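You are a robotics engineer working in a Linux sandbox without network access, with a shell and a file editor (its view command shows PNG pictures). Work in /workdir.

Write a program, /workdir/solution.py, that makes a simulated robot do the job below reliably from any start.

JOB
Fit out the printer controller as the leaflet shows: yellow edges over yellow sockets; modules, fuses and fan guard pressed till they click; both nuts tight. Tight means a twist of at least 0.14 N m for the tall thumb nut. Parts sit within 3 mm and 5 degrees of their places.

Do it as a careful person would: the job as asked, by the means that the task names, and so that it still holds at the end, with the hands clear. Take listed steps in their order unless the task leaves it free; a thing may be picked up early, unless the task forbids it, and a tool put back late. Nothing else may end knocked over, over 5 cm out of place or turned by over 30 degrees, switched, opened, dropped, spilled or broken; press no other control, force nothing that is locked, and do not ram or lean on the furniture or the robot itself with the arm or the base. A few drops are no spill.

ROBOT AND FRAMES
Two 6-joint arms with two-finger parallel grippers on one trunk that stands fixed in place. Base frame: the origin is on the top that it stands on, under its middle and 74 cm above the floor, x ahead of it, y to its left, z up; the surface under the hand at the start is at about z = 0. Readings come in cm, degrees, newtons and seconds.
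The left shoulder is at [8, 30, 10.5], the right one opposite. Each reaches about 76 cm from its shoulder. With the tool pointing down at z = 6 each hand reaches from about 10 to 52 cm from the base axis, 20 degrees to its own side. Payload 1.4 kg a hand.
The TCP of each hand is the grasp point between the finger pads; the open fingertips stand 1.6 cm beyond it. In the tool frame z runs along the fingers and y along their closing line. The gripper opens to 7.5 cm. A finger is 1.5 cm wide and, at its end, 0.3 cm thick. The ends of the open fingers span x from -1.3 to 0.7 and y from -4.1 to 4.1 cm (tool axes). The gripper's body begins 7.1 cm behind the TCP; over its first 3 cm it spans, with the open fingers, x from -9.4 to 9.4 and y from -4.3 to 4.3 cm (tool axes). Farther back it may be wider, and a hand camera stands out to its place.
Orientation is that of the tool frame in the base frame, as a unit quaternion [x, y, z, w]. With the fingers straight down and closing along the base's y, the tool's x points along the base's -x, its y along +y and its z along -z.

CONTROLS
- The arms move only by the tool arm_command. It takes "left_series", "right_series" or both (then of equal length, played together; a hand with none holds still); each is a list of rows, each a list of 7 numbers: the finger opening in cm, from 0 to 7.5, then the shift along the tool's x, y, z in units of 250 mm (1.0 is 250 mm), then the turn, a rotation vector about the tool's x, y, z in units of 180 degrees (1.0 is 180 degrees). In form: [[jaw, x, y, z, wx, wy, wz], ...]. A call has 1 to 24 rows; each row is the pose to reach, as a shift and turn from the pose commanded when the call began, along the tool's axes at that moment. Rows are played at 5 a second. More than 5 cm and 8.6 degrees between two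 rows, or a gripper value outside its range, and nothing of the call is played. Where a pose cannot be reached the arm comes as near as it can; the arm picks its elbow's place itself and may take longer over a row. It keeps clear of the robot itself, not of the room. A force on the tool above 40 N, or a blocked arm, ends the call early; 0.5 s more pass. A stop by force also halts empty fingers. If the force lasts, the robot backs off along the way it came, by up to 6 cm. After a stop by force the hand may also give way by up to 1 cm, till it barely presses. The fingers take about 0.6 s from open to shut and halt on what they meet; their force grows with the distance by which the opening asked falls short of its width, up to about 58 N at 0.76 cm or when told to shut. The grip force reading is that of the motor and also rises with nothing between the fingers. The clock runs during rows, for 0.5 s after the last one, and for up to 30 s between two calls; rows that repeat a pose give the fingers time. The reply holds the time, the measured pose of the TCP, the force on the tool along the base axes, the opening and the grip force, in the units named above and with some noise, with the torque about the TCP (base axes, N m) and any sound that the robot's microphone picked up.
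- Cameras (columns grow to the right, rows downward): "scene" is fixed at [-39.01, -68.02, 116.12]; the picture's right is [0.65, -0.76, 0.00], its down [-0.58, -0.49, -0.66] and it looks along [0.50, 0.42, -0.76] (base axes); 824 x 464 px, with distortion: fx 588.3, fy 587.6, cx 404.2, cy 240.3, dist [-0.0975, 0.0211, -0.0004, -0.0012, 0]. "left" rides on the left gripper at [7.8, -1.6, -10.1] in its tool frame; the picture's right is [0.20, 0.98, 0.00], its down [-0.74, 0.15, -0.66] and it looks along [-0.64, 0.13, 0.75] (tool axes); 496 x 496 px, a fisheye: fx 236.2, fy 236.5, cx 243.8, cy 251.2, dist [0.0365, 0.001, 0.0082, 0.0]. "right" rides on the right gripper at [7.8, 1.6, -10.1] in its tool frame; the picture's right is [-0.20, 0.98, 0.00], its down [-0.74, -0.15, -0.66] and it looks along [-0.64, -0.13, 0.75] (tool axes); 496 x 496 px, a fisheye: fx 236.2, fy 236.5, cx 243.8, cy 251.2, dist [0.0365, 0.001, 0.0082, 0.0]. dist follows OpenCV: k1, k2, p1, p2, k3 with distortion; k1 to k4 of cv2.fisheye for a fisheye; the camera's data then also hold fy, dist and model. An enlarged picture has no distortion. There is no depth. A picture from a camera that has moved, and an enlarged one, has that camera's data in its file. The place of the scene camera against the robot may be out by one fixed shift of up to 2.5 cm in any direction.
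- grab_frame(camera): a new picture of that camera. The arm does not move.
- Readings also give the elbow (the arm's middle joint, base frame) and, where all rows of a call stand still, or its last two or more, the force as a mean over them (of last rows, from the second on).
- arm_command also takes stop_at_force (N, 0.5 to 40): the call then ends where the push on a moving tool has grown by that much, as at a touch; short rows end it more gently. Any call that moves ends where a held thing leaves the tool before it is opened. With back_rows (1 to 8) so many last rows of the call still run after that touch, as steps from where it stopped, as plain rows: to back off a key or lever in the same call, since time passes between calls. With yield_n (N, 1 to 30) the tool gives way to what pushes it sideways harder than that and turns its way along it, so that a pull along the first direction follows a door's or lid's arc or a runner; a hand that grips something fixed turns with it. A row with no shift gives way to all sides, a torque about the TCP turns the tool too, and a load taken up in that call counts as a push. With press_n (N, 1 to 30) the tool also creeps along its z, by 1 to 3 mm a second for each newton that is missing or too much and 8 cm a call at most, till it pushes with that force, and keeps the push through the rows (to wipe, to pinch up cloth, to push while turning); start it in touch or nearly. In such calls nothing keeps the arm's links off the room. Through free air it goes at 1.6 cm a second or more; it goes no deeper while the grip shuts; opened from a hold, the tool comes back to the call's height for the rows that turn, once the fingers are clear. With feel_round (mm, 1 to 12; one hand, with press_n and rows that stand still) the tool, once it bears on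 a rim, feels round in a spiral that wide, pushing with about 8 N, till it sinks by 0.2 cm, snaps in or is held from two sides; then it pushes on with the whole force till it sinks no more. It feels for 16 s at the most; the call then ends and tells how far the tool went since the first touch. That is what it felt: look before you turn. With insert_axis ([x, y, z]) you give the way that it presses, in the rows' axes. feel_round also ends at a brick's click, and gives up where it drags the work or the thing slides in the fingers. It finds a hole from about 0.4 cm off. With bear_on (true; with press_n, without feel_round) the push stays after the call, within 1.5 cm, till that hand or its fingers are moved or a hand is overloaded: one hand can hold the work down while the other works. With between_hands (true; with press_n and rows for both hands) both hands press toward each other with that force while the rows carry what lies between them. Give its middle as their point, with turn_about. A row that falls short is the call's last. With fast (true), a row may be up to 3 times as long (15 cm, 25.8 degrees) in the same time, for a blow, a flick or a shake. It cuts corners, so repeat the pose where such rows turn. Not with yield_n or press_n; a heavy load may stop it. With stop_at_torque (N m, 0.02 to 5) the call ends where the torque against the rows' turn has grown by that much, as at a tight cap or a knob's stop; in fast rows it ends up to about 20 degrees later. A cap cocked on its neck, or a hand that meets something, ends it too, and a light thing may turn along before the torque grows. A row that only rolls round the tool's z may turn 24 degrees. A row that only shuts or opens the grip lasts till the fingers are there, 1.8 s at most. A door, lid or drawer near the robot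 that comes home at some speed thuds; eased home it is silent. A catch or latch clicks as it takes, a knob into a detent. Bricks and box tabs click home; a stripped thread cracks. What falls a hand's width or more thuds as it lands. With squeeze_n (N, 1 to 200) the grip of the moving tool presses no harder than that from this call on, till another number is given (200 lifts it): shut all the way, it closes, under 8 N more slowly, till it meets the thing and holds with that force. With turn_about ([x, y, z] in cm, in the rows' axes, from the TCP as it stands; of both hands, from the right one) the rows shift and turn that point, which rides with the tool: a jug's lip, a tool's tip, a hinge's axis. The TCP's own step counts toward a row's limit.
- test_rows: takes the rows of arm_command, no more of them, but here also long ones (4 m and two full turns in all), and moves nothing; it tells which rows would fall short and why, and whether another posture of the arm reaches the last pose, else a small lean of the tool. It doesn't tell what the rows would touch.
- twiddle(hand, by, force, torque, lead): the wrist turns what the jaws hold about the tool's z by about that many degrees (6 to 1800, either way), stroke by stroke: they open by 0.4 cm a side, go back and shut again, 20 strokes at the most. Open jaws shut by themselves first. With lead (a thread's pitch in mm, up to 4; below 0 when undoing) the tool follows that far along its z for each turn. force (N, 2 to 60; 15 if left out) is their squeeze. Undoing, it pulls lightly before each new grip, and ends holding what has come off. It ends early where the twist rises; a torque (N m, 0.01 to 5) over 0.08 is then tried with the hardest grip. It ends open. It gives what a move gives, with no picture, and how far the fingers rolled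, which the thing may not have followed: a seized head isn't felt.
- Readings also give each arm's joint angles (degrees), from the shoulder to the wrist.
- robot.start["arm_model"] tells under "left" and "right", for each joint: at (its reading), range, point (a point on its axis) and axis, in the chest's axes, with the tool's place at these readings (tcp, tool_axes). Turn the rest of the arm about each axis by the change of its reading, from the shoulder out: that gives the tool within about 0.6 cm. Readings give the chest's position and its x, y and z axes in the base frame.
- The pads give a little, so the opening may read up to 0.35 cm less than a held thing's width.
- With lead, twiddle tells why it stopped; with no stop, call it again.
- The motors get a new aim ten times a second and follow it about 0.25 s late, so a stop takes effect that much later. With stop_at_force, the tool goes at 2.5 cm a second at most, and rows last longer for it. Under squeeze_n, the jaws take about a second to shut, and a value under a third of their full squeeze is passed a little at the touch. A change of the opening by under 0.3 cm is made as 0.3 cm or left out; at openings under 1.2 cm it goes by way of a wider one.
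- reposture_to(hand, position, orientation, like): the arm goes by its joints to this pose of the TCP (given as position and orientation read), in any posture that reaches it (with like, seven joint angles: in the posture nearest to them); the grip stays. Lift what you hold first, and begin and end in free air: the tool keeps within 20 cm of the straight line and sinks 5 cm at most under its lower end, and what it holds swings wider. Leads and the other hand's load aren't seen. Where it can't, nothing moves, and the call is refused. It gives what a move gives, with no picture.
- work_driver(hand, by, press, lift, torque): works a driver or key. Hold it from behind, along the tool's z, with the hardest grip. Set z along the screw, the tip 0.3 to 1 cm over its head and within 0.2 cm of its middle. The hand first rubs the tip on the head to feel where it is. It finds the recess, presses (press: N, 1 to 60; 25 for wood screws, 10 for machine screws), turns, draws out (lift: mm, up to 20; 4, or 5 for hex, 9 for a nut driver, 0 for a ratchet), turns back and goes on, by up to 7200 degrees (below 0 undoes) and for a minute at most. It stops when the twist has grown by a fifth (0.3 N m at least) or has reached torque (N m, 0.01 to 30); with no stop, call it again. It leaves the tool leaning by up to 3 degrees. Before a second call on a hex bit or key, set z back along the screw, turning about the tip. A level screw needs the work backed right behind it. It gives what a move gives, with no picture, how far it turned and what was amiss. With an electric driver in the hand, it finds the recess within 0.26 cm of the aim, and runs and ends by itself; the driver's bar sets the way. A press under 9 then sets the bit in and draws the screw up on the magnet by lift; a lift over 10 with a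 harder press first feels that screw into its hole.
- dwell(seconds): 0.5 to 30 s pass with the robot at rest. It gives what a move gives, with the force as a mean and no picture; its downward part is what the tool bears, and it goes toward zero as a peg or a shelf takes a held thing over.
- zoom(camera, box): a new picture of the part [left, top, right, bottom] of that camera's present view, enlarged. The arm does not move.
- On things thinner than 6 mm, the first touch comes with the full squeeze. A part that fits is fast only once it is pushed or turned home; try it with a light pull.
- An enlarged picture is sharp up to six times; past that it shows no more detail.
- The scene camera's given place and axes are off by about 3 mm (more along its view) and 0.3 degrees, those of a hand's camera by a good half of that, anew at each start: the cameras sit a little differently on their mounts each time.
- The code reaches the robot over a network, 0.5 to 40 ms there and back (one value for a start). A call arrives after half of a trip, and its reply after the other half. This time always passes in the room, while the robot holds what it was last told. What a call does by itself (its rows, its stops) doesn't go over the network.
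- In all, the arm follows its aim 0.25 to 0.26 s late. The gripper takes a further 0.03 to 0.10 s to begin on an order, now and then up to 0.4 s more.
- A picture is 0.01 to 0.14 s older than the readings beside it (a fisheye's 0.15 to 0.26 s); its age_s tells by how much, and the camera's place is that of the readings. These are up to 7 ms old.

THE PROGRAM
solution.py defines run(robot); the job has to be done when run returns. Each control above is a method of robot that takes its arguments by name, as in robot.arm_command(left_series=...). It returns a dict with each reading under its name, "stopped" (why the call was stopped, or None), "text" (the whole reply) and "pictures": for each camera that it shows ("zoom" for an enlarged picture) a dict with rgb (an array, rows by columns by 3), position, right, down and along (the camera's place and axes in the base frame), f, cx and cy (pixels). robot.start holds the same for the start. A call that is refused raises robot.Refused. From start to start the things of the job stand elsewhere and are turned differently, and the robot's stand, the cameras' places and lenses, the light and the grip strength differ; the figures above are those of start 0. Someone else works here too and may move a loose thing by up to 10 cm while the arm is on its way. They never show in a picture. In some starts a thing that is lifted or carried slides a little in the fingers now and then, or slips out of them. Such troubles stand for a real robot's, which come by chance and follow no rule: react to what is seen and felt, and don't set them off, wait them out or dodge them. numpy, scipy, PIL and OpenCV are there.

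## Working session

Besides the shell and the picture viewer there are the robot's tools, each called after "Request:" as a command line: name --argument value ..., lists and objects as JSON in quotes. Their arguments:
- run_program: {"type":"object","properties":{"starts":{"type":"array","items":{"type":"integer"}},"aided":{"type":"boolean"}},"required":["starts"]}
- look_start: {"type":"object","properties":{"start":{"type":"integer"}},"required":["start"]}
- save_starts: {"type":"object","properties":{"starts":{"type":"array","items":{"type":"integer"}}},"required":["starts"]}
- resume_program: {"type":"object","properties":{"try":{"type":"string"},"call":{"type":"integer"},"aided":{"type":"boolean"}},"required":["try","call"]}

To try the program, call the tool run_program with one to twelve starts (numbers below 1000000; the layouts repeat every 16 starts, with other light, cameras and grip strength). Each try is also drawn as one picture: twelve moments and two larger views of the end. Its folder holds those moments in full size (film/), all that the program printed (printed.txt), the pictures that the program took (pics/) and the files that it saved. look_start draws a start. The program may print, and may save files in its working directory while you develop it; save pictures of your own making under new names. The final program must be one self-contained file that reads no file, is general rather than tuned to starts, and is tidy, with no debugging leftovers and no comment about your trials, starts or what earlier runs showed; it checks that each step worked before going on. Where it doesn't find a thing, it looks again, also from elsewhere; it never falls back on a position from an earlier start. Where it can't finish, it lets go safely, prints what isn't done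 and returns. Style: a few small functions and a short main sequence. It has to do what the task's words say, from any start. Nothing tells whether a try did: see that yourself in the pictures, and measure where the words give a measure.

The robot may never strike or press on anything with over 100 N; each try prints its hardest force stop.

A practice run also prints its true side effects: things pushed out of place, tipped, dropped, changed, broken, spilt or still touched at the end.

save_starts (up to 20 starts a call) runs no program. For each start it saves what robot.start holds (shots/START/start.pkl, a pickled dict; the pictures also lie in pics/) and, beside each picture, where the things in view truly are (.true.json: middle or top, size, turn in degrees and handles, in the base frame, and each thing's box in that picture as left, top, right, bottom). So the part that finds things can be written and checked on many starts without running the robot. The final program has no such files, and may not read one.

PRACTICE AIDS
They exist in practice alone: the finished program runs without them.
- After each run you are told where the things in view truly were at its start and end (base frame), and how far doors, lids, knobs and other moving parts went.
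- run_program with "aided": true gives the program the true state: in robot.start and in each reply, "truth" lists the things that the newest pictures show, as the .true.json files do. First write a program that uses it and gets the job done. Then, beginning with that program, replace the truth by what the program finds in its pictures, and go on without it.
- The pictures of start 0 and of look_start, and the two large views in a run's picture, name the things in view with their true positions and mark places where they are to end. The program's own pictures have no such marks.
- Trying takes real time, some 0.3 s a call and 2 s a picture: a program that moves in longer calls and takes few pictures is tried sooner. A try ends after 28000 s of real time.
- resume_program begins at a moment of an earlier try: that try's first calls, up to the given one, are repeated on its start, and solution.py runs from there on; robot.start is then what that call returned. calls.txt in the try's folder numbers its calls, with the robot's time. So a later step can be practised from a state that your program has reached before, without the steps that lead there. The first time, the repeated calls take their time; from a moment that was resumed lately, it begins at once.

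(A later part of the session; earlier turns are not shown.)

```bash
cd /workdir; cat src/h_chart.py src/i_bench.py src/j_survey.py
```

```text
# ---------------------------------------------------------------- a chart of the bench top

CHART_CELL, CHART_COARSE = 0.25, 4
CHANNELS = ("blue", "red", "green", "yellow", "teal", "dull")


def disc(radius):
    return (length(grid(2 * int(radius / CHART_CELL) + 1, CHART_CELL)) <= radius).astype(np.uint8)


def disc_sum(image, radius):
    """The square cm of something within a radius of each cell."""
    return cv2.filter2D(image.astype(np.float32), -1, disc(radius) * CHART_CELL ** 2)


def opened(mask, radius):
    """A mask without what is too narrow for a disc."""
    return cv2.morphologyEx(mask.astype(np.uint8), cv2.MORPH_OPEN, disc(radius)) > 0


def sight_quality(eye, points):
    """Above 1 where a camera is near and steep enough over points to show small parts."""
    rays = eye - points
    return 90 * rays[..., 2] ** 2 / length(rays) ** 3


class Chart:
    """The bench as seen from above, pieced together from wide pictures."""

    def __init__(self):
        x, y = np.meshgrid(np.arange(1, 65, CHART_CELL), np.arange(-74, 74, CHART_CELL), indexing="ij")
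        self.points = np.dstack([x, y, np.full(x.shape, 0.6)])
        self.rgb, self.quality = np.full(self.points.shape, MAT, np.float32), np.zeros(x.shape)
        self.ignored, self.plate = np.zeros((2, *x.shape), bool)

    def within(self, frame, *sizes):
        return (abs(moved(inverse(frame), self.points)[..., :2]) < np.divide(sizes, 2)).all(-1)

    def mark(self, board, leaflet):
        """Notes where the fixed things are."""
        self.plate = self.within(board, 17, 25)
        self.ignored = self.within(board, 12.4, 17.4) | self.within(board, 3, 21.2) | self.near(np.zeros(3), 7)
        for side in (1, -1):
            self.ignored |= self.within(pose((6, 30 * side, 0)), 9, 22)
        if leaflet is not None:
            self.ignored |= self.within(leaflet @ pose(14 * X), 29, 43.5)
        self.forget_colours()

    def add(self, view):
        coarse = self.points[::CHART_COARSE, ::CHART_COARSE]
        shown = view.shows(coarse) & (angle_between(coarse - view.eye, view.camera[:3, 2]) < 57)
        shown = np.kron(cv2.erode(shown.astype(np.uint8), np.ones((3, 3))), np.ones((CHART_COARSE,) * 2))
        quality = sight_quality(view.eye, self.points) * shown
        newer = quality > np.clip(0.8 * self.quality, 0.4, 1.5)
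        self.rgb[newer], self.quality[newer] = view.sample(view.pixels(self.points), 1)[newer], quality[newer]
        self.forget_colours()

    def near(self, point, radius):
        return length(self.points[..., :2] - point[:2]) < radius

    def clear(self, point, radius):
        self.rgb[self.near(point, radius)] = MAT
        self.forget_colours()

    def forget_colours(self):
        self.__dict__.pop("colours", None)

    def colours(self):
        """Masks of the cells that show each colour, and of those that show anything but bare ground."""
        alike = dict(zip(COLOURS, np.moveaxis(likeness(self.rgb, RANGES), -1, 0)))
        pad = disc_sum(opened(disc_sum(alike["pink"] > 0.3, 1) > 1.5, 2), 1.5) > 0.01
        alike["red"] = np.maximum(alike["red"], alike["pink"] * ~pad)
        ground = np.max([alike["mat"], alike["wood"], alike["pink"] * pad], 0)
        alike["dull"] = np.max([alike[name] for name in ("dark", "grey", "light")], 0)
        found = {name: (alike[name] > 0.4) & (alike[name] > ground) & ~self.ignored for name in (*CHANNELS, "board")}
        bright = np.any([found[name] for name in CHANNELS[:-1]], 0)
        found["dull"] = opened(found["dull"] & ~bright & ~self.plate, 0.4)
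        found["thing"] = bright | opened((ground < 0.15) & ~self.ignored & ~self.plate, 0.4)
        return found | {"pad": pad}

    def peaks(self, image, blur, least):
        """A mask of the peaks of a blurred image."""
        image = cv2.GaussianBlur(image.astype(np.float32), (0, 0), blur / CHART_CELL)
        return (image >= cv2.dilate(image, np.ones((13, 13)))) & (image > least)

    def spots(self, kind):
        """Points where something of a kind may lie, the likeliest first."""
        shown, (telling, size) = self.colours, next(iter(kind.looks.items()))
        crowding = (disc_sum(shown["thing"], 5) - disc_sum(shown["thing"], 3.2)) / 46 * (kind is not LID)
        cells = self.peaks(shown["thing"], 0.8, 0.2) & (crowding < 0.4)
        for name in kind.looks.keys() - {"dull"}:
            cells |= self.peaks(shown[name], 0.45 * np.sqrt(kind.looks[name] + 0.3), 0.06)
        misfits = {name: (np.sqrt(abs(disc_sum(shown[name], 2.5))) - np.sqrt(kind.looks.get(name, 0))) ** 2 for name in CHANNELS}
        misfits["dull"] = np.where(self.plate, np.minimum(misfits["dull"], 0.6), misfits["dull"] / (1 if telling == "dull" else 3))
        misfit = sum(misfits.values()) + crowding * (8 if telling == "dull" else 2) + (length(self.points - 25 * X) / 55) ** 4
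        cells &= misfit < 6.5
        return self.points[cells][np.argsort(misfit[cells])]

    def at(self, image, points):
        cells = np.round((points[..., :2] - self.points[0, 0, :2]) / CHART_CELL).astype(int).clip(0, np.array(image.shape) - 1)
        return image[cells[..., 0], cells[..., 1]]

    def room(self):
        """How far each cell is from all but open ground."""
        taken = self.colours["thing"] | self.colours["pad"] | self.ignored | self.plate | (self.quality == 0)
        return cv2.distanceTransform((~taken).astype(np.uint8), cv2.DIST_L2, 5) * CHART_CELL

    def heights(self, but, radius):
        """How high what lies in each cell may be, but for what is within a radius of a point."""
        things = self.colours["thing"] & ~self.near(but, radius)
        large = opened(disc_sum(things, 1) > 1.5, 3.2)
        return np.max([0.6 * self.colours["pad"], 1.7 * things, 3.4 * large, 6.3 * (large & self.colours["teal"])], 0)
# ---------------------------------------------------------------- the bench, and getting about over it

CRUISE, FAR = 7.5, 51.5  # the height that clears all parts; where tall things may begin


class Bench:
    """Both arms and all that is known about the room."""

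    def __init__(self, robot):
        self.arms = [Arm(robot, side) for side in ("left", "right")]
        self.arms[0].other, self.arms[1].other = self.arms[::-1]
        self.chart, self.random = Chart(), np.random.default_rng(0)
        self.board, self.leaflet, self.fitted, self.notes = None, None, [], []

    def note(self, point, kind):
        """Remembers what lies at a point: a kind of part, or None."""
        self.forget(point)
        self.notes.append((point, kind))

    def forget(self, point):
        self.notes = [note for note in self.notes if length(note[0][:2] - point[:2]) > 2.2]

    def nearest(self, point):
        return min(self.arms, key=lambda arm: length(arm.chain.points[0] - point))

    def fixtures(self, floor=0.0, visiting=None):
        """Solids to keep clear of. The far end of the bench is open only about a point that is to be visited."""
        solids = [box(0, 0, 400, 400, -10, floor, "wood"), rod(0, 0, 11, 0, 8, "dark"), box(-7, 0, 20, 9, 0, 90, "dark"),
                  box(90, 0, 40, 400, 0, 90, "grey")]
        lanes = [(0, 400)] if visiting is None or visiting[0] < FAR - 14 else [(visiting[1] + side * 115, 200) for side in (1, -1)]
        solids += [box(FAR + 20, y, 40, wide, 0, 22, "grey") for y, wide in lanes]
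        if self.lid_top():
            solids += placed(self.board, [box(0, 0, 6, 21, 0, self.lid_top() - 1.5, "light"), box(0, 0, 6, 6, 0, self.lid_top(), "teal")])
        if self.leaflet is None:
            return solids + [box(FAR + 15, 0, 40, 400, 0, 12, "grey")]
        return solids + placed(self.leaflet, [(*[np.array([(0, y, 0), (19.5, y, 0), (13.5, y, 26.7)])[::-1] for y in (-21.2, 21.2)], "light")])

    def gaps(self, arm, postures, solids, opening=None):
        """For each posture, how far the arm stays from the solids. Its upper arm may be low."""
        centres, radii = arm.spheres(np.asarray(postures), opening)
        return (Shape(solids, 99).clearance(centres) - radii)[..., 3:].min(-1)

    def folded(self, arm, postures):
        """Whether the hand comes near its own base or upper arm."""
        centres, radii = arm.spheres(np.asarray(postures))
        own = np.concatenate([centres[..., :5, :], np.broadcast_to(arm.limbs[0][1], centres[..., :1, :].shape)], -2)
        return (length(centres[..., 19:, None, :] - own[..., None, :, :]) - radii[19:, None]).min((-1, -2)) < 6

    def route(self, arm, start, goal, visiting=None):
        """Corners of a clear way between two postures, or None."""
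        solids = self.fixtures(CRUISE - 1.5, visiting) + arm.other.solids()
        margin = min(1.5, self.gaps(arm, [start, goal], solids).min() - 0.3)

        def clear(corners):
            postures = np.concatenate([np.linspace(a, b, int(abs(a - b).max() / 4) + 2) for a, b in itertools.pairwise(corners)])
            return (self.gaps(arm, postures, solids).min() > margin and arm.chain.slack(postures).min() > 0
                    and not self.folded(arm, postures[1:-1]).any())

        ways = [[start, goal]]
        for wander in np.linspace(0.1, 1.5, 120):
            lift = wander * (self.random.normal(size=6) * (12, 10, 10, 18, 18, 8) - (0, 25, 0, 15, 0, 0))
            shares = np.sort(self.random.uniform(-0.2, 1.2, self.random.integers(1, 3))).clip(0, 1)
            ways.append([start, *(start + share * (goal - start) + lift for share in shares), goal])
        return next(filter(clear, ways), None)

    def raised(self, arm, tools, opening=None):
        """Poses lifted till the fingers and their load clear all parts; far ones are also drawn in, to stay in reach."""
        centres, radii = arm.spheres(arm.motors, opening)
        lowest = moved(tools, moved(inverse(arm.tool), centres[radii == 0]))[..., 2].min(-1)
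        lift, outward = np.maximum(self.cruise(tools[..., :3, 3]) - lowest, 0), (tools[..., :3, 3] - arm.chain.points[0]) * (1, 1, 0)
        return pose(lift[..., None] * (Z - unit(outward) * np.clip(length(outward) / 12 - 2.8, 0, 0.8)[..., None])) @ tools

    def cruise(self, points):
        near_lid = self.lid_top() > 0 and length(points[..., :2] - self.board[:2, 3]) < 16
        return np.where(near_lid, self.lid_top() + 1.5, CRUISE)

    def lid_top(self):
        return LID_REST + 6.4 if any(kind is LID for kind, _ in self.fitted) else 0

    def travel(self, arm, tool):
        """Goes to a pose: straight up from among the parts, over them by a clear way, and straight down."""
        start, end = self.raised(arm, arm.tool), self.raised(arm, tool)
        first, last = arm.line(arm.tool, start) or [arm.motors], arm.line(end, tool)
        way = last and self.route(arm, first[-1], arm.solve(end), max(start[:3, 3], end[:3, 3], key=lambda point: point[0]))
        if not way:
            raise NoWay("no clear way")
        arm.play(arm.steps([arm.motors, *first, *way, *last]))

    def park(self, arm):
        """Draws an arm back to its own side, out of the other's way."""
        x, y, _ = arm.chain.points[0]
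        tool = pose((x + 21, 1.33 * y, 22)) @ turn(Z, 25 * np.sign(y)) @ turn(Y, 140)
        if apart(arm.tool, tool)[0] > 3:
            self.travel(arm, tool)

    def make_room(self, arm, tool):
        """Parks the other arm if it is near the way to a pose."""
        postures = np.linspace(arm.motors, arm.solve(self.raised(arm, tool)), 8)
        if not self.gaps(arm, postures, arm.other.solids()).min() > 7:
            self.park(arm.other)

    def viewpoints(self, arm, points, distances, count=4000):
        """Reachable poses of the tool that each have one of the points in clear view."""
        points = np.reshape(points, (-1, 3))[self.random.integers(len(np.reshape(points, (-1, 3))), size=count)]
        backs = unit(self.random.normal(size=(count, 3)) * (0.45, 0.45, 0) + Z)
        eyes = points + backs * self.random.uniform(*distances, (count, 1))
        tools = frame_along(-backs, self.random.normal(size=(count, 3)), eyes) @ turn(X, -26) @ inverse(arm.mount)
        tools = tools[arm.slack(tools) > 5]
        postures = arm.solve(tools)
        solids = self.fixtures(CRUISE) + arm.other.solids()
        return tools[:600][(self.gaps(arm, postures[:600], solids) > 1.5) & ~self.folded(arm, postures[:600])]

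    def effort(self, arm, tools):
        """About how many seconds it takes to get to poses."""
        return length((arm.solve(tools) - arm.motors) * (1.2, 1, 1, 1, 1, 1)) / 40

    def go_to_best(self, arm, tools, costs):
        for tool in tools[np.argsort(costs)[:4]]:
            with contextlib.suppress(NoWay):
                return self.travel(arm, tool)
        raise NoWay("nowhere to look from")
# ---------------------------------------------------------------- getting to know the bench

JOINT_PLAY, OFFSET_SPREAD = (0.1, 0.1, 0.1, 0.35, 0.35, 0.35), (0.45, 0.55, 0.3, 3, 1.5, 2.5)  # degrees


def board_shape(bench):
    """The board with all that has been fitted to it."""
    return board_with(tuple(bench.fitted))


@functools.cache
def board_with(steps):
    solids = [solid for kind, place in steps for solid in placed(pose(place), kind.shape.solids)]
    return Shape(BOARD.solids + solids, 0.15)


def calibrate(bench, arm, sighting, focus):
    """Takes a sighting of the board in, and finds the board's pose and the arms' errors that explain all so far."""
    seen = inverse(arm.tool) @ sighting.frame @ pose(focus)
    play = to_twist(inverse(arm.tool @ seen) @ arm.tool_at(arm.motors + np.diag(JOINT_PLAY)) @ seen)
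    noise = np.linalg.cholesky(play.T @ play + np.diag(np.repeat([0.05, 0.003], 3) ** 2))
    arm.sightings.append((arm.motors, seen, pose(focus), np.linalg.inv(noise)))

    def misses(values):
        bench.board, result = pose((*values[:2], 0)) @ turn(Z, values[2]), []
        for each, errors in zip(bench.arms, values[3:].reshape(2, 9)):
            each.offsets, each.shift = errors[:6], errors[6:]
            result += [each.offsets / OFFSET_SPREAD, (each.tool_at(each.chain.rest) - each.chain.rest_tool)[:3, 3] / 0.22]
            if each.sightings:
                motors, sights, foci, weights = map(np.array, zip(*each.sightings))
                result += list((weights @ to_twist(inverse(bench.board @ foci) @ each.tool_at(motors) @ sights)[..., None])[..., 0])
        return np.concatenate(result)

    board = sighting.frame if bench.board is None else bench.board
    start = np.r_[board[:2, 3], swing(Z, X, board[:3, 0]), np.ravel([(*each.offsets, *each.shift) for each in bench.arms])]
    misses(least_squares(misses, start + 1e-3, loss="soft_l1", f_scale=2, xtol=1e-4).x)


def sweep(bench, until=lambda: False):
    """Takes wide pictures, each from where it shows the most that is still unseen, till the chart is whole."""
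    chart = bench.chart
    points, unseen = chart.points[::12, ::12], lambda: (chart.quality[::12, ::12] < 1) & ~chart.ignored[::12, ::12]
    for arm in bench.arms:
        bench.park(arm.other)
        distance, rival = (length(points[..., :2] - each.chain.points[0, :2]) for each in (arm, arm.other))
        own = (distance < rival + 8) & (distance > 9) & (distance < 66)
        for _ in range(6):
            wanted = points[own & unseen()]
            if until() or len(wanted) < 12:
                break
            tools = bench.viewpoints(arm, wanted, (26, 44))
            cameras = tools @ arm.mount
            local = unit(moved(inverse(cameras), wanted))
            shown = (local[..., 2] > 0.58) & (local[..., 1] < 0.4 * abs(local[..., 0]) - 0.2)
            gains = (shown & (sight_quality(cameras[:, None, :3, 3], wanted) > 1.1)).sum(1)
            if gains.max(initial=0) < 8:
                break
            bench.go_to_best(arm, tools, -gains / (6 + bench.effort(arm, tools)))
            chart.add(bench_view(bench, arm))


def bench_view(bench, arm):
    """A wide picture, less what the leaflet and the hand's load hide."""
    view = arm.wide_view()
    if bench.leaflet is not None:
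        view.blockers.append((LEAFLET, bench.leaflet))
    if arm.load:
        view.blockers.append((arm.load.shape, arm.tool @ arm.held))
    return view


def rough_board(bench):
    """The middle of the greenest patch of the chart, if that can be the circuit board."""
    green = disc_sum(bench.chart.colours["board"] & (bench.chart.points[..., 0] < FAR - 5), 8)
    return bench.chart.points[green > 0.97 * green.max()].mean(0) if green.max() > 30 else None


def sight_board(bench, arm, centre):
    view = arm.close_view(centre, 16)
    guesses = pose((*centre[:2], 0)) @ turns(36) if bench.board is None else [bench.board]
    seen = track(view, BOARD, guesses, 7, leeway=(3, 8), tries=4)
    starts = [seen.frame @ nudge for nudge in (np.eye(4), pose(0.5 * Y), pose(-0.5 * Y))]
    seen = max((fit(view, BOARD, start, 0.3, (1, 4)) for start in starts), key=lambda sighting: sighting.weight)
    if seen.share > 0.4:
        calibrate(bench, arm, seen, (0, 0, PCB_TOP))
    return seen.share > 0.4


def study_board(bench, arm, centre, views=4):
    """Looks at the board in postures that differ as much as may be."""
    bench.park(arm.other)
    postures, good = [], 0
    while good < views and len(postures) < 3 * views:
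        centre = centre if bench.board is None else bench.board[:3, 3]
        tools = bench.viewpoints(arm, centre, (22, 36))
        novelty = np.min([length(arm.solve(tools) - earlier) for earlier in postures] + [np.full(len(tools), 90)], 0)
        bench.go_to_best(arm, tools, bench.effort(arm, tools) - novelty / 18)
        postures.append(arm.motors)
        good += sight_board(bench, arm, centre)
    if good < 2:
        raise Setback("the board can't be made out")


def find_leaflet(bench):
    """It stands somewhere behind the board."""
    centre = moved(bench.board, (25, 0, 10))
    arm = bench.nearest(centre)
    bench.park(arm.other)
    for _ in range(4):
        eyes = (20, centre[1], 38) + bench.random.normal(size=(3000, 3)) * (5, 10, 4)
        tools = frame_along(centre - eyes, bench.random.normal(size=(3000, 3)), eyes) @ turn(X, -28) @ inverse(arm.mount)
        tools = tools[(arm.slack(tools) > 5) & (length(eyes - centre) > 42)]
        tools = tools[bench.gaps(arm, arm.solve(tools), bench.fixtures(CRUISE) + arm.other.solids()) > 2]
        bench.go_to_best(arm, tools, bench.effort(arm, tools))
        view = arm.close_view(centre, 40)
        guesses = pose(centre - LEAFLET.centre * (1, 0, 0) - centre[2] * Z) @ turn(Z, np.arange(-12, 13, 4))
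        seen = fit(view, LEAFLET, track(view, LEAFLET, guesses, 16, leeway=(8, 10), tries=3).frame, 1.5, (8, 10))
        if seen.share > 0.35 and abs(seen.frame[2, 3]) < 2 and angle_between(seen.frame[:3, 2], Z) < 8:
            bench.leaflet = pose((*seen.frame[:2, 3], 0)) @ turn(Z, swing(Z, Y, seen.frame[:3, 1]))
            return


def chart_anew(bench):
    bench.chart, bench.notes = Chart(), []
    bench.chart.mark(bench.board, bench.leaflet)
    sweep(bench)


def get_bearings(bench, pictures):
    for arm in bench.arms:
        bench.chart.add(arm.view(pictures[arm.side]))
        arm.find_fingers()
    if rough_board(bench) is None:
        sweep(bench, lambda: rough_board(bench) is not None)
    centre = rough_board(bench)
    if centre is None:
        raise Setback("the board isn't to be seen")
    for arm in (bench.nearest(centre), bench.nearest(centre).other):
        study_board(bench, arm, centre)
    find_leaflet(bench)
    chart_anew(bench)
```

```bash
cd /workdir; cat src/k_finding.py src/l_grasps.py; cat dev/hook.py dev/lib.py
```

```text
# ---------------------------------------------------------------- finding a part

SURE, SEEN = 0.42, 0.25  # shares of a part's edges that have to show: to take it for one, and to follow it


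def middle(kind, frame):
    return moved(frame, kind.shape.centre)


def look_at(bench, arm, point, distances=(20, 33)):
    """Brings a camera near a point, somewhat aslant, and takes what it shows into the chart."""
    if abs(point[1] - arm.other.tool[1, 3]) < 45:
        bench.park(arm.other)
    tools = bench.viewpoints(arm, point, distances)
    rays = (tools @ arm.mount)[:, :3, 3] - point
    bench.go_to_best(arm, tools, bench.effort(arm, tools) + length(rays) / 3 + abs(angle_between(rays, Z) - 25) / 8)
    bench.chart.add(bench_view(bench, arm))


def rests(kind, frame):
    """Whether a part could be lying on the bench or on the board like this."""
    return -1.2 < moved(frame, kind.shape.corners)[:, 2].min() < 3.5


def identify(arm, kind, point):
    """The kind of the part at a point, which is thought to be of the kind given, and its pose; or None, None."""
    view, best = arm.close_view(point, 1.2 * kind.shape.radius + 2), (0, None, None)
    rivals = [other for other in KINDS if other is not kind and {kind, other} <= next((group for group in ALIKE if kind in group), set())]
    for other in [kind, *rivals]:
        centre = point + (other.lying_height - point[2]) * Z
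        seen = search(view, other.shape, centre, other.symmetries, 0.8 + 0.15 * other.shape.radius)
        odds = colour_odds(view, other.shape, seen.frame)
        if seen.share > SURE and rests(other, seen.frame) and odds.mean() > 0.3:
            best = max(best, (seen.share * odds.mean() * other.shape.radius, other, seen.frame), key=lambda entry: entry[0])
    return best[1:]


def inspect(bench, arm, kind, point):
    """Looks for a part about a point; gives its pose, or None. What else is found there is noted."""
    look_at(bench, arm, point, (30, 40) if kind is LID else (20, 33))
    nearby = [spot for spot in bench.chart.spots(kind) if length(spot[:2] - point[:2]) < 2 + 0.3 * kind.shape.radius]
    point = min(nearby, key=lambda spot: length(spot - point), default=point)
    found, frame = identify(arm, kind, point)
    bench.note(point if found is None else middle(found, frame), found)
    return frame if found is kind else None


def leads(bench, kind):
    """Points to look at: where the kind was seen, then likely spots that haven't been looked at."""
    spots = [spot for spot in bench.chart.spots(kind) if all(length(spot[:2] - point[:2]) > 2.2 for point, _ in bench.notes)]
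    return [point for point, found in bench.notes[::-1] if found is kind] + spots


def find(bench, kind):
    """A loose part's pose, and the arm that saw it."""
    for _ in range(3):
        for _ in range(9):
            points = leads(bench, kind)
            if not points:
                break
            arm = bench.nearest(points[0])
            bench.note(points[0], None)
            with contextlib.suppress(NoWay):
                frame = inspect(bench, arm, kind, points[0])
                if frame is not None:
                    return arm, frame
        chart_anew(bench)
    raise Missing("it isn't to be found")


def follow(view, kind, guess, spread, tilts=(0,), axis=Y):
    """A part's pose near a guess, which may be out by some tilts about an axis of the base frame."""
    guesses = turn(axis, np.array(tilts, float), middle(kind, guess)) @ guess
    seen = track(view, kind.shape, guesses, spread, tries=min(3, len(tilts)))
    if seen.share < SURE:
        seen = ranked(view, kind.shape, [seen, search(view, kind.shape, middle(kind, guess), kind.symmetries, spread)])[0]
    if len(kind.symmetries) == 1:
        turned = fit(view, kind.shape, seen.frame @ turn(Z, 180, kind.shape.centre * (0, 1, 0)), 0.1)
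        seen = turned if turned.share > seen.share + 0.06 else seen
    if seen.share < SEEN:
        raise Setback("the part is out of sight")
    likes = seen.frame @ kind.likenesses
    return likes[apart(likes, guess)[1].argmin()]
# ---------------------------------------------------------------- ways to hold a part
# A grasp is the tool's pose in the part's frame.

PITCHES, SPARE, EDGE = (0, 12, -12, 24, -24, 36, -36), 0.7, 0.58  # degrees; cm beside a part; half a fingertip's width
REACH_SLACK = 4  # degrees
PASSING, SHIFTING = 4, 30  # the costs of a pass from hand to hand, and of laying a part down to pick it anew


@dataclass
class Grasps:
    frames: np.ndarray
    widths: np.ndarray
    costs: np.ndarray

    def __getitem__(self, among):
        return Grasps(self.frames[among], self.widths[among], self.costs[among])

    def __add__(self, other):
        return Grasps(*(np.concatenate(pair) for pair in zip(vars(self).values(), vars(other).values())))

    def plus(self, costs):
        """Those that further costs leave possible, the cheapest first."""
        costs = self.costs + costs
        return Grasps(self.frames, self.widths, costs)[np.argsort(costs)[: np.isfinite(costs).sum()]]


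def gathered(entries):
    return Grasps(*map(np.array, zip(*entries)))


@functools.cache
def top_grasps(kind):
    height, *widths = kind.top
    return gathered((pose((0, 0, height + rise + EDGE * abs(np.sin(np.radians(pitch))))) @ turn(Z, yaw) @ DOWN
                     @ turn(Y, pitch) @ pose(-TIP * Z), widths[1 - round(yaw / 90) % 2], (pitch / 17) ** 2 + 8 * rise)
                    for yaw in range(0, 360, 30 if kind is NUT else 90) for pitch in PITCHES for rise in kind.rises)


@functools.cache
def side_grasps(kind):
    """The fingers reach in across the part's axis, or along it for a part that only has to be shifted."""
    edge, *widths = kind.side
    entries = []
    for quarter, pitch, flip in itertools.product(range(4), PITCHES, (0, 180)):
        level = turn(Z, 90 * quarter) @ frame_along(-Y, Z)
        depth, width = widths[1 - quarter % 2], widths[quarter % 2]
        tool = turn(Z, flip) @ pose((0, 0, min(depth / 2, 0.6) - TIP))
        entries.append((pose((0, 0, edge - EDGE)) @ level @ turn(Y, pitch) @ tool, width, (pitch / 25) ** 2))
        if depth < 1 or kind.shape.radius < 1.8:
            entries.append((pose(kind.shape.centre) @ level @ turn(Z, 90) @ turn(Y, pitch) @ tool, 2 * kind.shape.centre[2], 3 + (pitch / 25) ** 2))
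    return gathered(entries)


def barred(possible):
    return np.where(possible, 0, np.inf)


def strain(bench, arm, tools, opening=None):
    """The cost of poses that take the joints near their limits, there or on the way down to them."""
    slack = np.min([arm.slack(poses) for poses in (tools, tools @ pose(-3 * Z), bench.raised(arm, tools @ pose(-3 * Z), opening))], 0)
    return barred(slack > REACH_SLACK) + 8 / np.maximum(slack, 1)


def fitting_costs(bench, arm, kind, place, grasps):
    """For each grasp: the cost of fitting the part with it, and the pose that the part then gets."""
    goals = bench.board @ pose(place) @ kind.symmetries
    tools = goals[:, None] @ grasps.frames
    lean = angle_between(grasps.frames[:, :3, 2], -Z)
    costs = strain(bench, arm, tools, 3) + barred((lean < kind.most_lean) & (arm.slack(pose(4 * Z) @ tools) > REACH_SLACK))
    costs += abs(arm.solve(tools)[..., 5]) / 100 if kind is NUT else 0
    costs, shape = np.nan_to_num(costs, nan=np.inf), board_shape(bench)
    best = costs.argmin(0)
    costs = costs.min(0)
    for k in np.flatnonzero(np.isfinite(costs)):
        spheres = arm.hand_spheres(grasps.widths[k] + 0.5)
        room = shape.clearance(moved(inverse(bench.board) @ tools[best[k], k], spheres[:, :3])) - spheres[:, 3]
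        costs[k] += barred(room.min() > -0.05 and room[spheres[:, 3] > 0].min() > 1)
    return costs, goals[best]


def fitting_grasps(bench, arm, kind, place):
    grasps = top_grasps(kind)
    return grasps.plus(fitting_costs(bench, arm, kind, place, grasps)[0])


def passing_costs(giver, grasp, width, takes):
    """The cost of taking the part with each of some grasps while the giver has it in a grasp of its own."""
    hand = Shape(placed(grasp, giver.hand_solids(width) + fingers(round(width + 1, 1)).solids), 99)
    costs = []
    for frame, wide in zip(takes.frames, takes.widths):
        spheres = np.concatenate([giver.other.hand_spheres(wide + spare) for spare in (0, 2 * SPARE)])
        room = (hand.clearance(moved(frame, spheres[:, :3])) - spheres[:, 3]).min()
        costs.append(barred(room > 0.05) + 0.3 / (0.1 + max(room, 0)))
    return np.array(costs)


def useful_grasps(bench, arm, kind, place):
    """All grasps, each with the cost of what has to follow it: fitting, passing on, or laying down elsewhere."""
    grasps = top_grasps(kind) + side_grasps(kind) if kind.side else top_grasps(kind)
    takes = fitting_grasps(bench, arm.other, kind, place)[:10]
    costs = np.minimum(fitting_costs(bench, arm, kind, place, grasps)[0], SHIFTING)
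    for k in np.flatnonzero(angle_between(grasps.frames[:, :3, 2], -Z) > 60):
        passing = takes.costs + passing_costs(arm, grasps.frames[k], grasps.widths[k], takes)
        costs[k] = min(costs[k], PASSING + passing.min(initial=np.inf))
    return grasps.plus(costs)


def picking_poses(kind, frame, grasps, opening):
    """Poses of the tool for a part that lies in some pose: the fingers are level and stay above the ground.
    Also how far that leaves them from where the grasps would have them (cm, degrees)."""
    tools = frame[..., None, :, :] @ grasps.frames
    tips, closing = moved(tools, TIP * Z), tools[..., :3, 1]
    across = unit(closing * (1, 1, 0) + 1e-9 * X)
    along = unit(tools[..., :3, 2] - (tools[..., :3, 2] * across).sum(-1, keepdims=True) * across)
    level = frame_along(along, np.cross(across, along), tips - TIP * along)
    heights = moved(frame, kind.shape.corners)[..., 2]
    ground = heights.min(-1) + np.clip(0.5 * np.ptp(heights, axis=-1) - 0.4, -0.1, 0.3)
    sunk = np.maximum(ground[..., None] - moved(level, fingers(opening).corners)[..., 2].min(-1), 0)
    return pose(sunk[..., None] * Z) @ level, sunk, angle_between(closing, across)


def picking_costs(bench, arm, kind, frame, grasps):
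    """The cost of each grasp for a part that lies in some pose (or in each of several), by the arm's reach alone."""
    tools, sunk, skew = picking_poses(kind, frame, grasps, 3.0)
    steep = angle_between(tools[..., :3, 2], -Z)
    return (strain(bench, arm, tools, 3) + barred((steep < 42) & (skew < (46 if kind is NUT else 36)) & (sunk < 0.9))
            + (skew / 20) ** 2 * (kind is not NUT) + 4 * sunk ** 2 + (steep / 25) ** 2), tools


def picking_grasps(bench, arm, kind, frame, grasps):
    """The grasps that can pick a part where it lies, clear of all about it, the best first."""
    grasps = grasps.plus(picking_costs(bench, arm, kind, frame, grasps)[0])[:40]
    centre, costs = middle(kind, frame), []
    heights, fixed = bench.chart.heights(centre, kind.shape.radius + 0.8), bench.fixtures(-3, centre)
    for tool, width in zip(picking_poses(kind, frame, grasps, 3.0)[0], grasps.widths):
        opening = min(width + 2 * SPARE, WIDEST)
        centres, radii = (values[7:] for values in arm.spheres(arm.solve(tool), opening))
        lows = centres[:, 2] - radii
        room = board_shape(bench).clearance(moved(inverse(bench.board), centres[radii == 0] + 0.45 * Z)).min()
        clash = np.maximum(bench.chart.at(heights, centres) - lows, 0).max()
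        costs.append(barred(bench.gaps(arm, arm.solve(tool), fixed, opening) > 0.7 and lows[radii > 0].min() > 0.8
                            and not bench.folded(arm, arm.solve(tool))) + 4 * clash + 40 * max(0.1 - room, 0))
    return grasps.plus(np.array(costs))
# ================================================================ development hook
import json, os, pickle, time, traceback, sys, io
np.set_printoptions(precision=2, suppress=True, linewidth=200)
class Dev: calls=0; t=0.; depth=0; file=None; cases=[]; truth={}; bench=None; cpu=0.; offset=0
def log(*a):
    if Dev.file is None: Dev.file=open('log.txt','w',buffering=1)
    print('%4d %6.1f'%(Dev.calls,Dev.t),'  '*Dev.depth,*a,file=Dev.file)
def fmt(v):
    if isinstance(v,Arm): return v.side
    if isinstance(v,Kind): return v.name
    if isinstance(v,Sighting): return '<%s share %.2f n %d>'%(fmt(v.frame),v.share,v.count)
    if isinstance(v,np.ndarray):
        if v.shape==(4,4): return '[%.2f %.2f %.2f z(%.2f %.2f %.2f) x(%.2f %.2f %.2f)]'%(*v[:3,3],*v[:3,2],*v[:3,0])
        return str(v) if v.size<8 else 'array%s'%(v.shape,)
    if isinstance(v,(tuple,list)): return '('+', '.join(fmt(e) for e in v[:6])+')'
    if isinstance(v,float): return '%.2f'%v
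    if isinstance(v,(int,str,bool,type(None),np.bool_)): return str(v)
    return ''
class Proxy:
    def __init__(s,robot): s.robot=robot; s.start=robot.start; s.Refused=robot.Refused; s.note(robot.start)
    def note(s,r):
        for c,p in r.get('pictures',{}).items():
            os.makedirs('my',exist_ok=True); p['file']='%s/my/%03d_%s.png'%(os.getcwd(),Dev.calls,c); cv2.imwrite(p['file'],p['rgb'][...,::-1],[cv2.IMWRITE_PNG_COMPRESSION,1])
            json.dump({k:np.asarray(v).tolist() for k,v in p.items() if k!='rgb'},open(p['file'][:-4]+'.json','w'))
        Dev.t=r.get('t',Dev.t)
    def __getattr__(s,name):
        def call(**k):
            t=time.process_time()-Dev.cpu
            try: r=getattr(s.robot,name)(**k)
            except s.Refused as e: log('REFUSED',name,e); raise
            Dev.calls+=1; s.note(r); Dev.cpu=time.process_time()
            if name not in('zoom','grab_frame'):
                side=k.get('hand') or ('left' if 'left_series' in k else 'right'); rows=k.get(side+'_series',[[0]])
                words=r['text'].split('\n')[0] if 'left_position' in r else r['text']
                log('.',name[:3],side[0],len(rows),{a:b for a,b in k.items() if 'series' not in a and a!='hand'} or '','jaw %.2f gap %.2f grip %.0f'%(rows[-1][0],r[side+'_finger_gap'],r[side+'_grip_force']),
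                    'p',np.array(r[side+'_position']),'F',np.round(r[side+'_contact_force']).astype(int),'cpu %.1f'%t if t>.5 else '',words_of(r))
            return r
        return call
def words_of(r):
    import re
    lines=[l for l in r['text'].split('\n') if not re.match(r'\s*(t|left|right|chest)[_ :]',l)]
    return re.sub(r'\s+',' ',' | '.join(lines))[:400]
def shape_name(sh):
    for k in KINDS:
        if k.shape is sh: return k.name
    return 'board' if sh is BOARD else 'leaflet' if sh is LEAFLET else sh.solids
def trace(name,owner=None):
    f=getattr(owner,name) if owner else globals()[name]
    def g(*a,**k):
        log(name,*[fmt(v) for v in a],*['%s=%s'%(n,fmt(v)) for n,v in k.items()]); Dev.depth+=1
        try: r=f(*a,**k)
        except Setback as e: log('SETBACK',e); raise
        finally: Dev.depth-=1
        if r is not None: log('=',name,fmt(r))
        return r
    setattr(owner,name,g) if owner else globals().__setitem__(name,g)
def record(name):
    f=globals()[name]
    def g(view,shape,*a,**k):
        if getattr(Dev,'inside',0): return f(view,shape,*a,**k)
        Dev.inside=1
        try: r=f(view,shape,*a,**k)
        finally: Dev.inside=0
        n=shape_name(shape)
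        with open('cases.pkl','ab') as out:
            pickle.dump(dict(fn=name,call=Dev.calls,file=view.file,gain=view.gain,camera=view.camera,blockers=[(b.solids,T) for b,T in view.blockers],shape=n,args=a,kw=k,frame=r.frame,share=r.share,count=r.count),out)
        log('~',name,n if isinstance(n,str) else 'shape',fmt(r))
        return r
    globals()[name]=g
_init=View.__init__
def _view_init(s,picture,gain,*a,**k): _init(s,picture,gain,*a,**k); s.file=picture.get('file'); s.gain=gain
View.__init__=_view_init
for _n in ('fit','track','search'): record(_n)
TRACED='get_bearings sweep study_board find_leaflet'.split()
class Pk(pickle.Pickler):
    def persistent_id(s,o):
        if isinstance(o,Kind): return ('kind',o.name)
        if isinstance(o,Proxy): return ('robot',)
        if type(o).__module__==Bench.__module__ and not isinstance(o,type):
            if id(o) in s.seen: return ('ref',id(o))
            s.seen[id(o)]=o; return ('obj',id(o),type(o).__name__)
def save_bench(bench,name):
    if isinstance(bench.chart.__dict__.get('colours'),dict): bench.chart.forget_colours()
    with open(name,'wb') as f:
        p=Pk(f); p.seen={}; p.dump(bench); done=set()
        while len(done)<len(p.seen):
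            for i,o in list(p.seen.items()):
                if i not in done: done.add(i); p.dump((i,o.__dict__))
def load_bench(name,robot):
    objs={}
    class U(pickle.Unpickler):
        def persistent_load(s,k):
            if k[0]=='kind': return next(x for x in KINDS if x.name==k[1])
            if k[0]=='robot': return robot
            if k[0]=='obj': objs[k[1]]=object.__new__(globals()[k[2]])
            return objs[k[1]]
    with open(name,'rb') as f:
        u=U(f); bench=u.load()
        while True:
            try: i,d=u.load()
            except EOFError: return bench
            objs[i].__dict__.update(d)
def dev_run(robot,body):
    for n in TRACED:
        if '.' in n: trace(n.split('.')[1],globals()[n.split('.')[0]])
        elif n in globals(): trace(n)
    t=time.time()
    try: body(Proxy(robot))
    except Exception: log(traceback.format_exc()); print('CRASH',traceback.format_exc()[-300:])
    print(os.path.basename(os.getcwd()),'t %.0f real %.0f calls %d'%(Dev.t,time.time()-t,Dev.calls))
import glob,os,sys,pickle,time,json
for _f in sorted(glob.glob('/workdir/src/*.py')): exec(compile(open(_f).read(),_f,'exec'))
np.set_printoptions(precision=3,suppress=True,linewidth=200)
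def shot(s): return pickle.load(open(f'/workdir/shots/{s}/start.pkl','rb'))
def truth(s):
    out=[]
    for c in ('scene','left','right'):
        for t in json.load(open(f'/workdir/shots/{s}/pics/000_{c}.true.json'))['things']:
            if not any(t['name']==o['name'] and t['centre']==o['centre'] for o in out): out.append(t)
    return out
def load(path):
    p=json.load(open(path[:-4]+'.json')); p={k:(np.array(v) if isinstance(v,list) else v) for k,v in p.items()}
    p['rgb']=cv2.imread(path)[:,:,::-1].copy(); return p
def show(ims,name='m',cols=None):
    cols=cols or len(ims); H=max(i.shape[0] for i in ims); W=max(i.shape[1] for i in ims)
    ims=[np.pad(i,((0,H-i.shape[0]+2),(0,W-i.shape[1]+2),(0,0))) for i in ims]; ims+=[ims[0]*0]*(-len(ims)%cols)
    cv2.imwrite(f'/workdir/pics/{name}.png',np.vstack([np.hstack(ims[i:i+cols]) for i in range(0,len(ims),cols)])[:,:,::-1])
def plot(x,ys,title='',size=(300,220),line=False):
    im=np.full((size[1],size[0],3),255,np.uint8); x=np.asarray(x,float); ys=np.atleast_2d(np.asarray(ys,float))
    x0,x1,y0,y1=x.min(),x.max(),np.nanmin(ys),np.nanmax(ys); f=lambda a,b:(int(10+(a-x0)/(x1-x0+1e-9)*(size[0]-20)),int(size[1]-10-(b-y0)/(y1-y0+1e-9)*(size[1]-35)))
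    cv2.line(im,f(x0,0),f(x1,0),(180,)*3); cv2.line(im,f(0,y0),f(0,y1),(180,)*3)
    for y,c in zip(ys,[(200,0,0),(0,0,200),(0,150,0),(0,0,0),(200,120,0),(160,0,160)]):
        for i,(a,b) in enumerate(zip(x,y)):
            if np.isfinite(b):
                cv2.circle(im,f(a,b),2,c,-1)
                if line and i: cv2.line(im,f(x[i-1],y[i-1]),f(a,b),c)
    cv2.putText(im,'%s x %.2f..%.2f y %.2f..%.2f'%(title,x0,x1,y0,y1),(2,12),0,.38,(0,0,0)); return im
def view_of(p,gain=1.,blockers=()):
    if isinstance(p,str): p=load(p)
    return View(p,gain,frame_along(p['along'],p['right'],p['position']),blockers)
def draw(v,items,size=None,crop=None):
    im=(255*np.clip(v.rgb,0,1)**.7).astype(np.uint8)
    for (sh,T),c in zip(items,[(255,0,255),(0,255,255),(255,255,0),(0,255,0)]*9):
        for u in np.round(v.pixels(moved(T,Outline(v,sh,T,3000).points))).astype(int): im[u[1],u[0]]=c; im[u[1]+1,u[0]]=(255,255,255)
    if crop:
        sh,T=items[0]; C=moved(T,sh.centre); r=int(min(400,crop*sh.radius*v.focal/length(C-v.eye))); c=np.clip(v.pixels(C),0,495).astype(int)+r
        im=np.pad(im,((r,r),(r,r),(0,0)))[c[1]-r:c[1]+r,c[0]-r:c[0]+r]
    return cv2.resize(im,(size,size),interpolation=cv2.INTER_AREA) if size else im
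def label(im,t): im=im.copy(); cv2.putText(im,t,(2,11),0,.38,(0,0,0),3); cv2.putText(im,t,(2,11),0,.38,(255,255,255)); return im
exec(compile(open('/workdir/dev/hook.py').read().split("_init=View.__init__")[0],'hook','exec'))
exec(compile('class Pk'+open('/workdir/dev/hook.py').read().split("class Pk")[1],'hook','exec'))
np.set_printoptions(precision=2,suppress=True,linewidth=200)
def run_dir(r): return r if '/' in r else '/workdir/runs/'+r
def bench_of(r,name='bench.pkl'): return load_bench(run_dir(r)+'/'+name,None)
def cases(r):
    out=[]
    with open(run_dir(r)+'/cases.pkl','rb') as f:
        while True:
            try: out.append(pickle.load(f))
            except EOFError: return out
def case_view(c): return View(load(c['file']),c['gain'],c['camera'],[(Shape(s,99),T) for s,T in c['blockers']])
def case_shape(c):
    n=c['shape']
    return Shape(n,.15) if not isinstance(n,str) else BOARD if n=='board' else LEAFLET if n=='leaflet' else next(k.shape for k in KINDS if k.name==n)
def chart_image(ch): return (255*np.clip(ch.rgb*np.where(ch.ignored[...,None],.45,1),0,1)**.7).astype(np.uint8)[::-1,::-1].copy()
def chart_px(ch,p): c=(np.asarray(p)[:2]-ch.points[0,0,:2])/CHART_CELL; return int(ch.quality.shape[1]-1-c[1]),int(ch.quality.shape[0]-1-c[0])

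def plan_bench(s):
    b=load_bench('/workdir/dev/benches/%d.pkl'%s,None); b.chart.mark(b.board,b.leaflet); b.notes=[]
    for a in b.arms: a.palm_spheres=np.concatenate([beads(*l) for l in palm(a.mount[:3,3])]); a.palm_solids=[bar(*l) for l in palm(a.mount[:3,3])]
    return b
```

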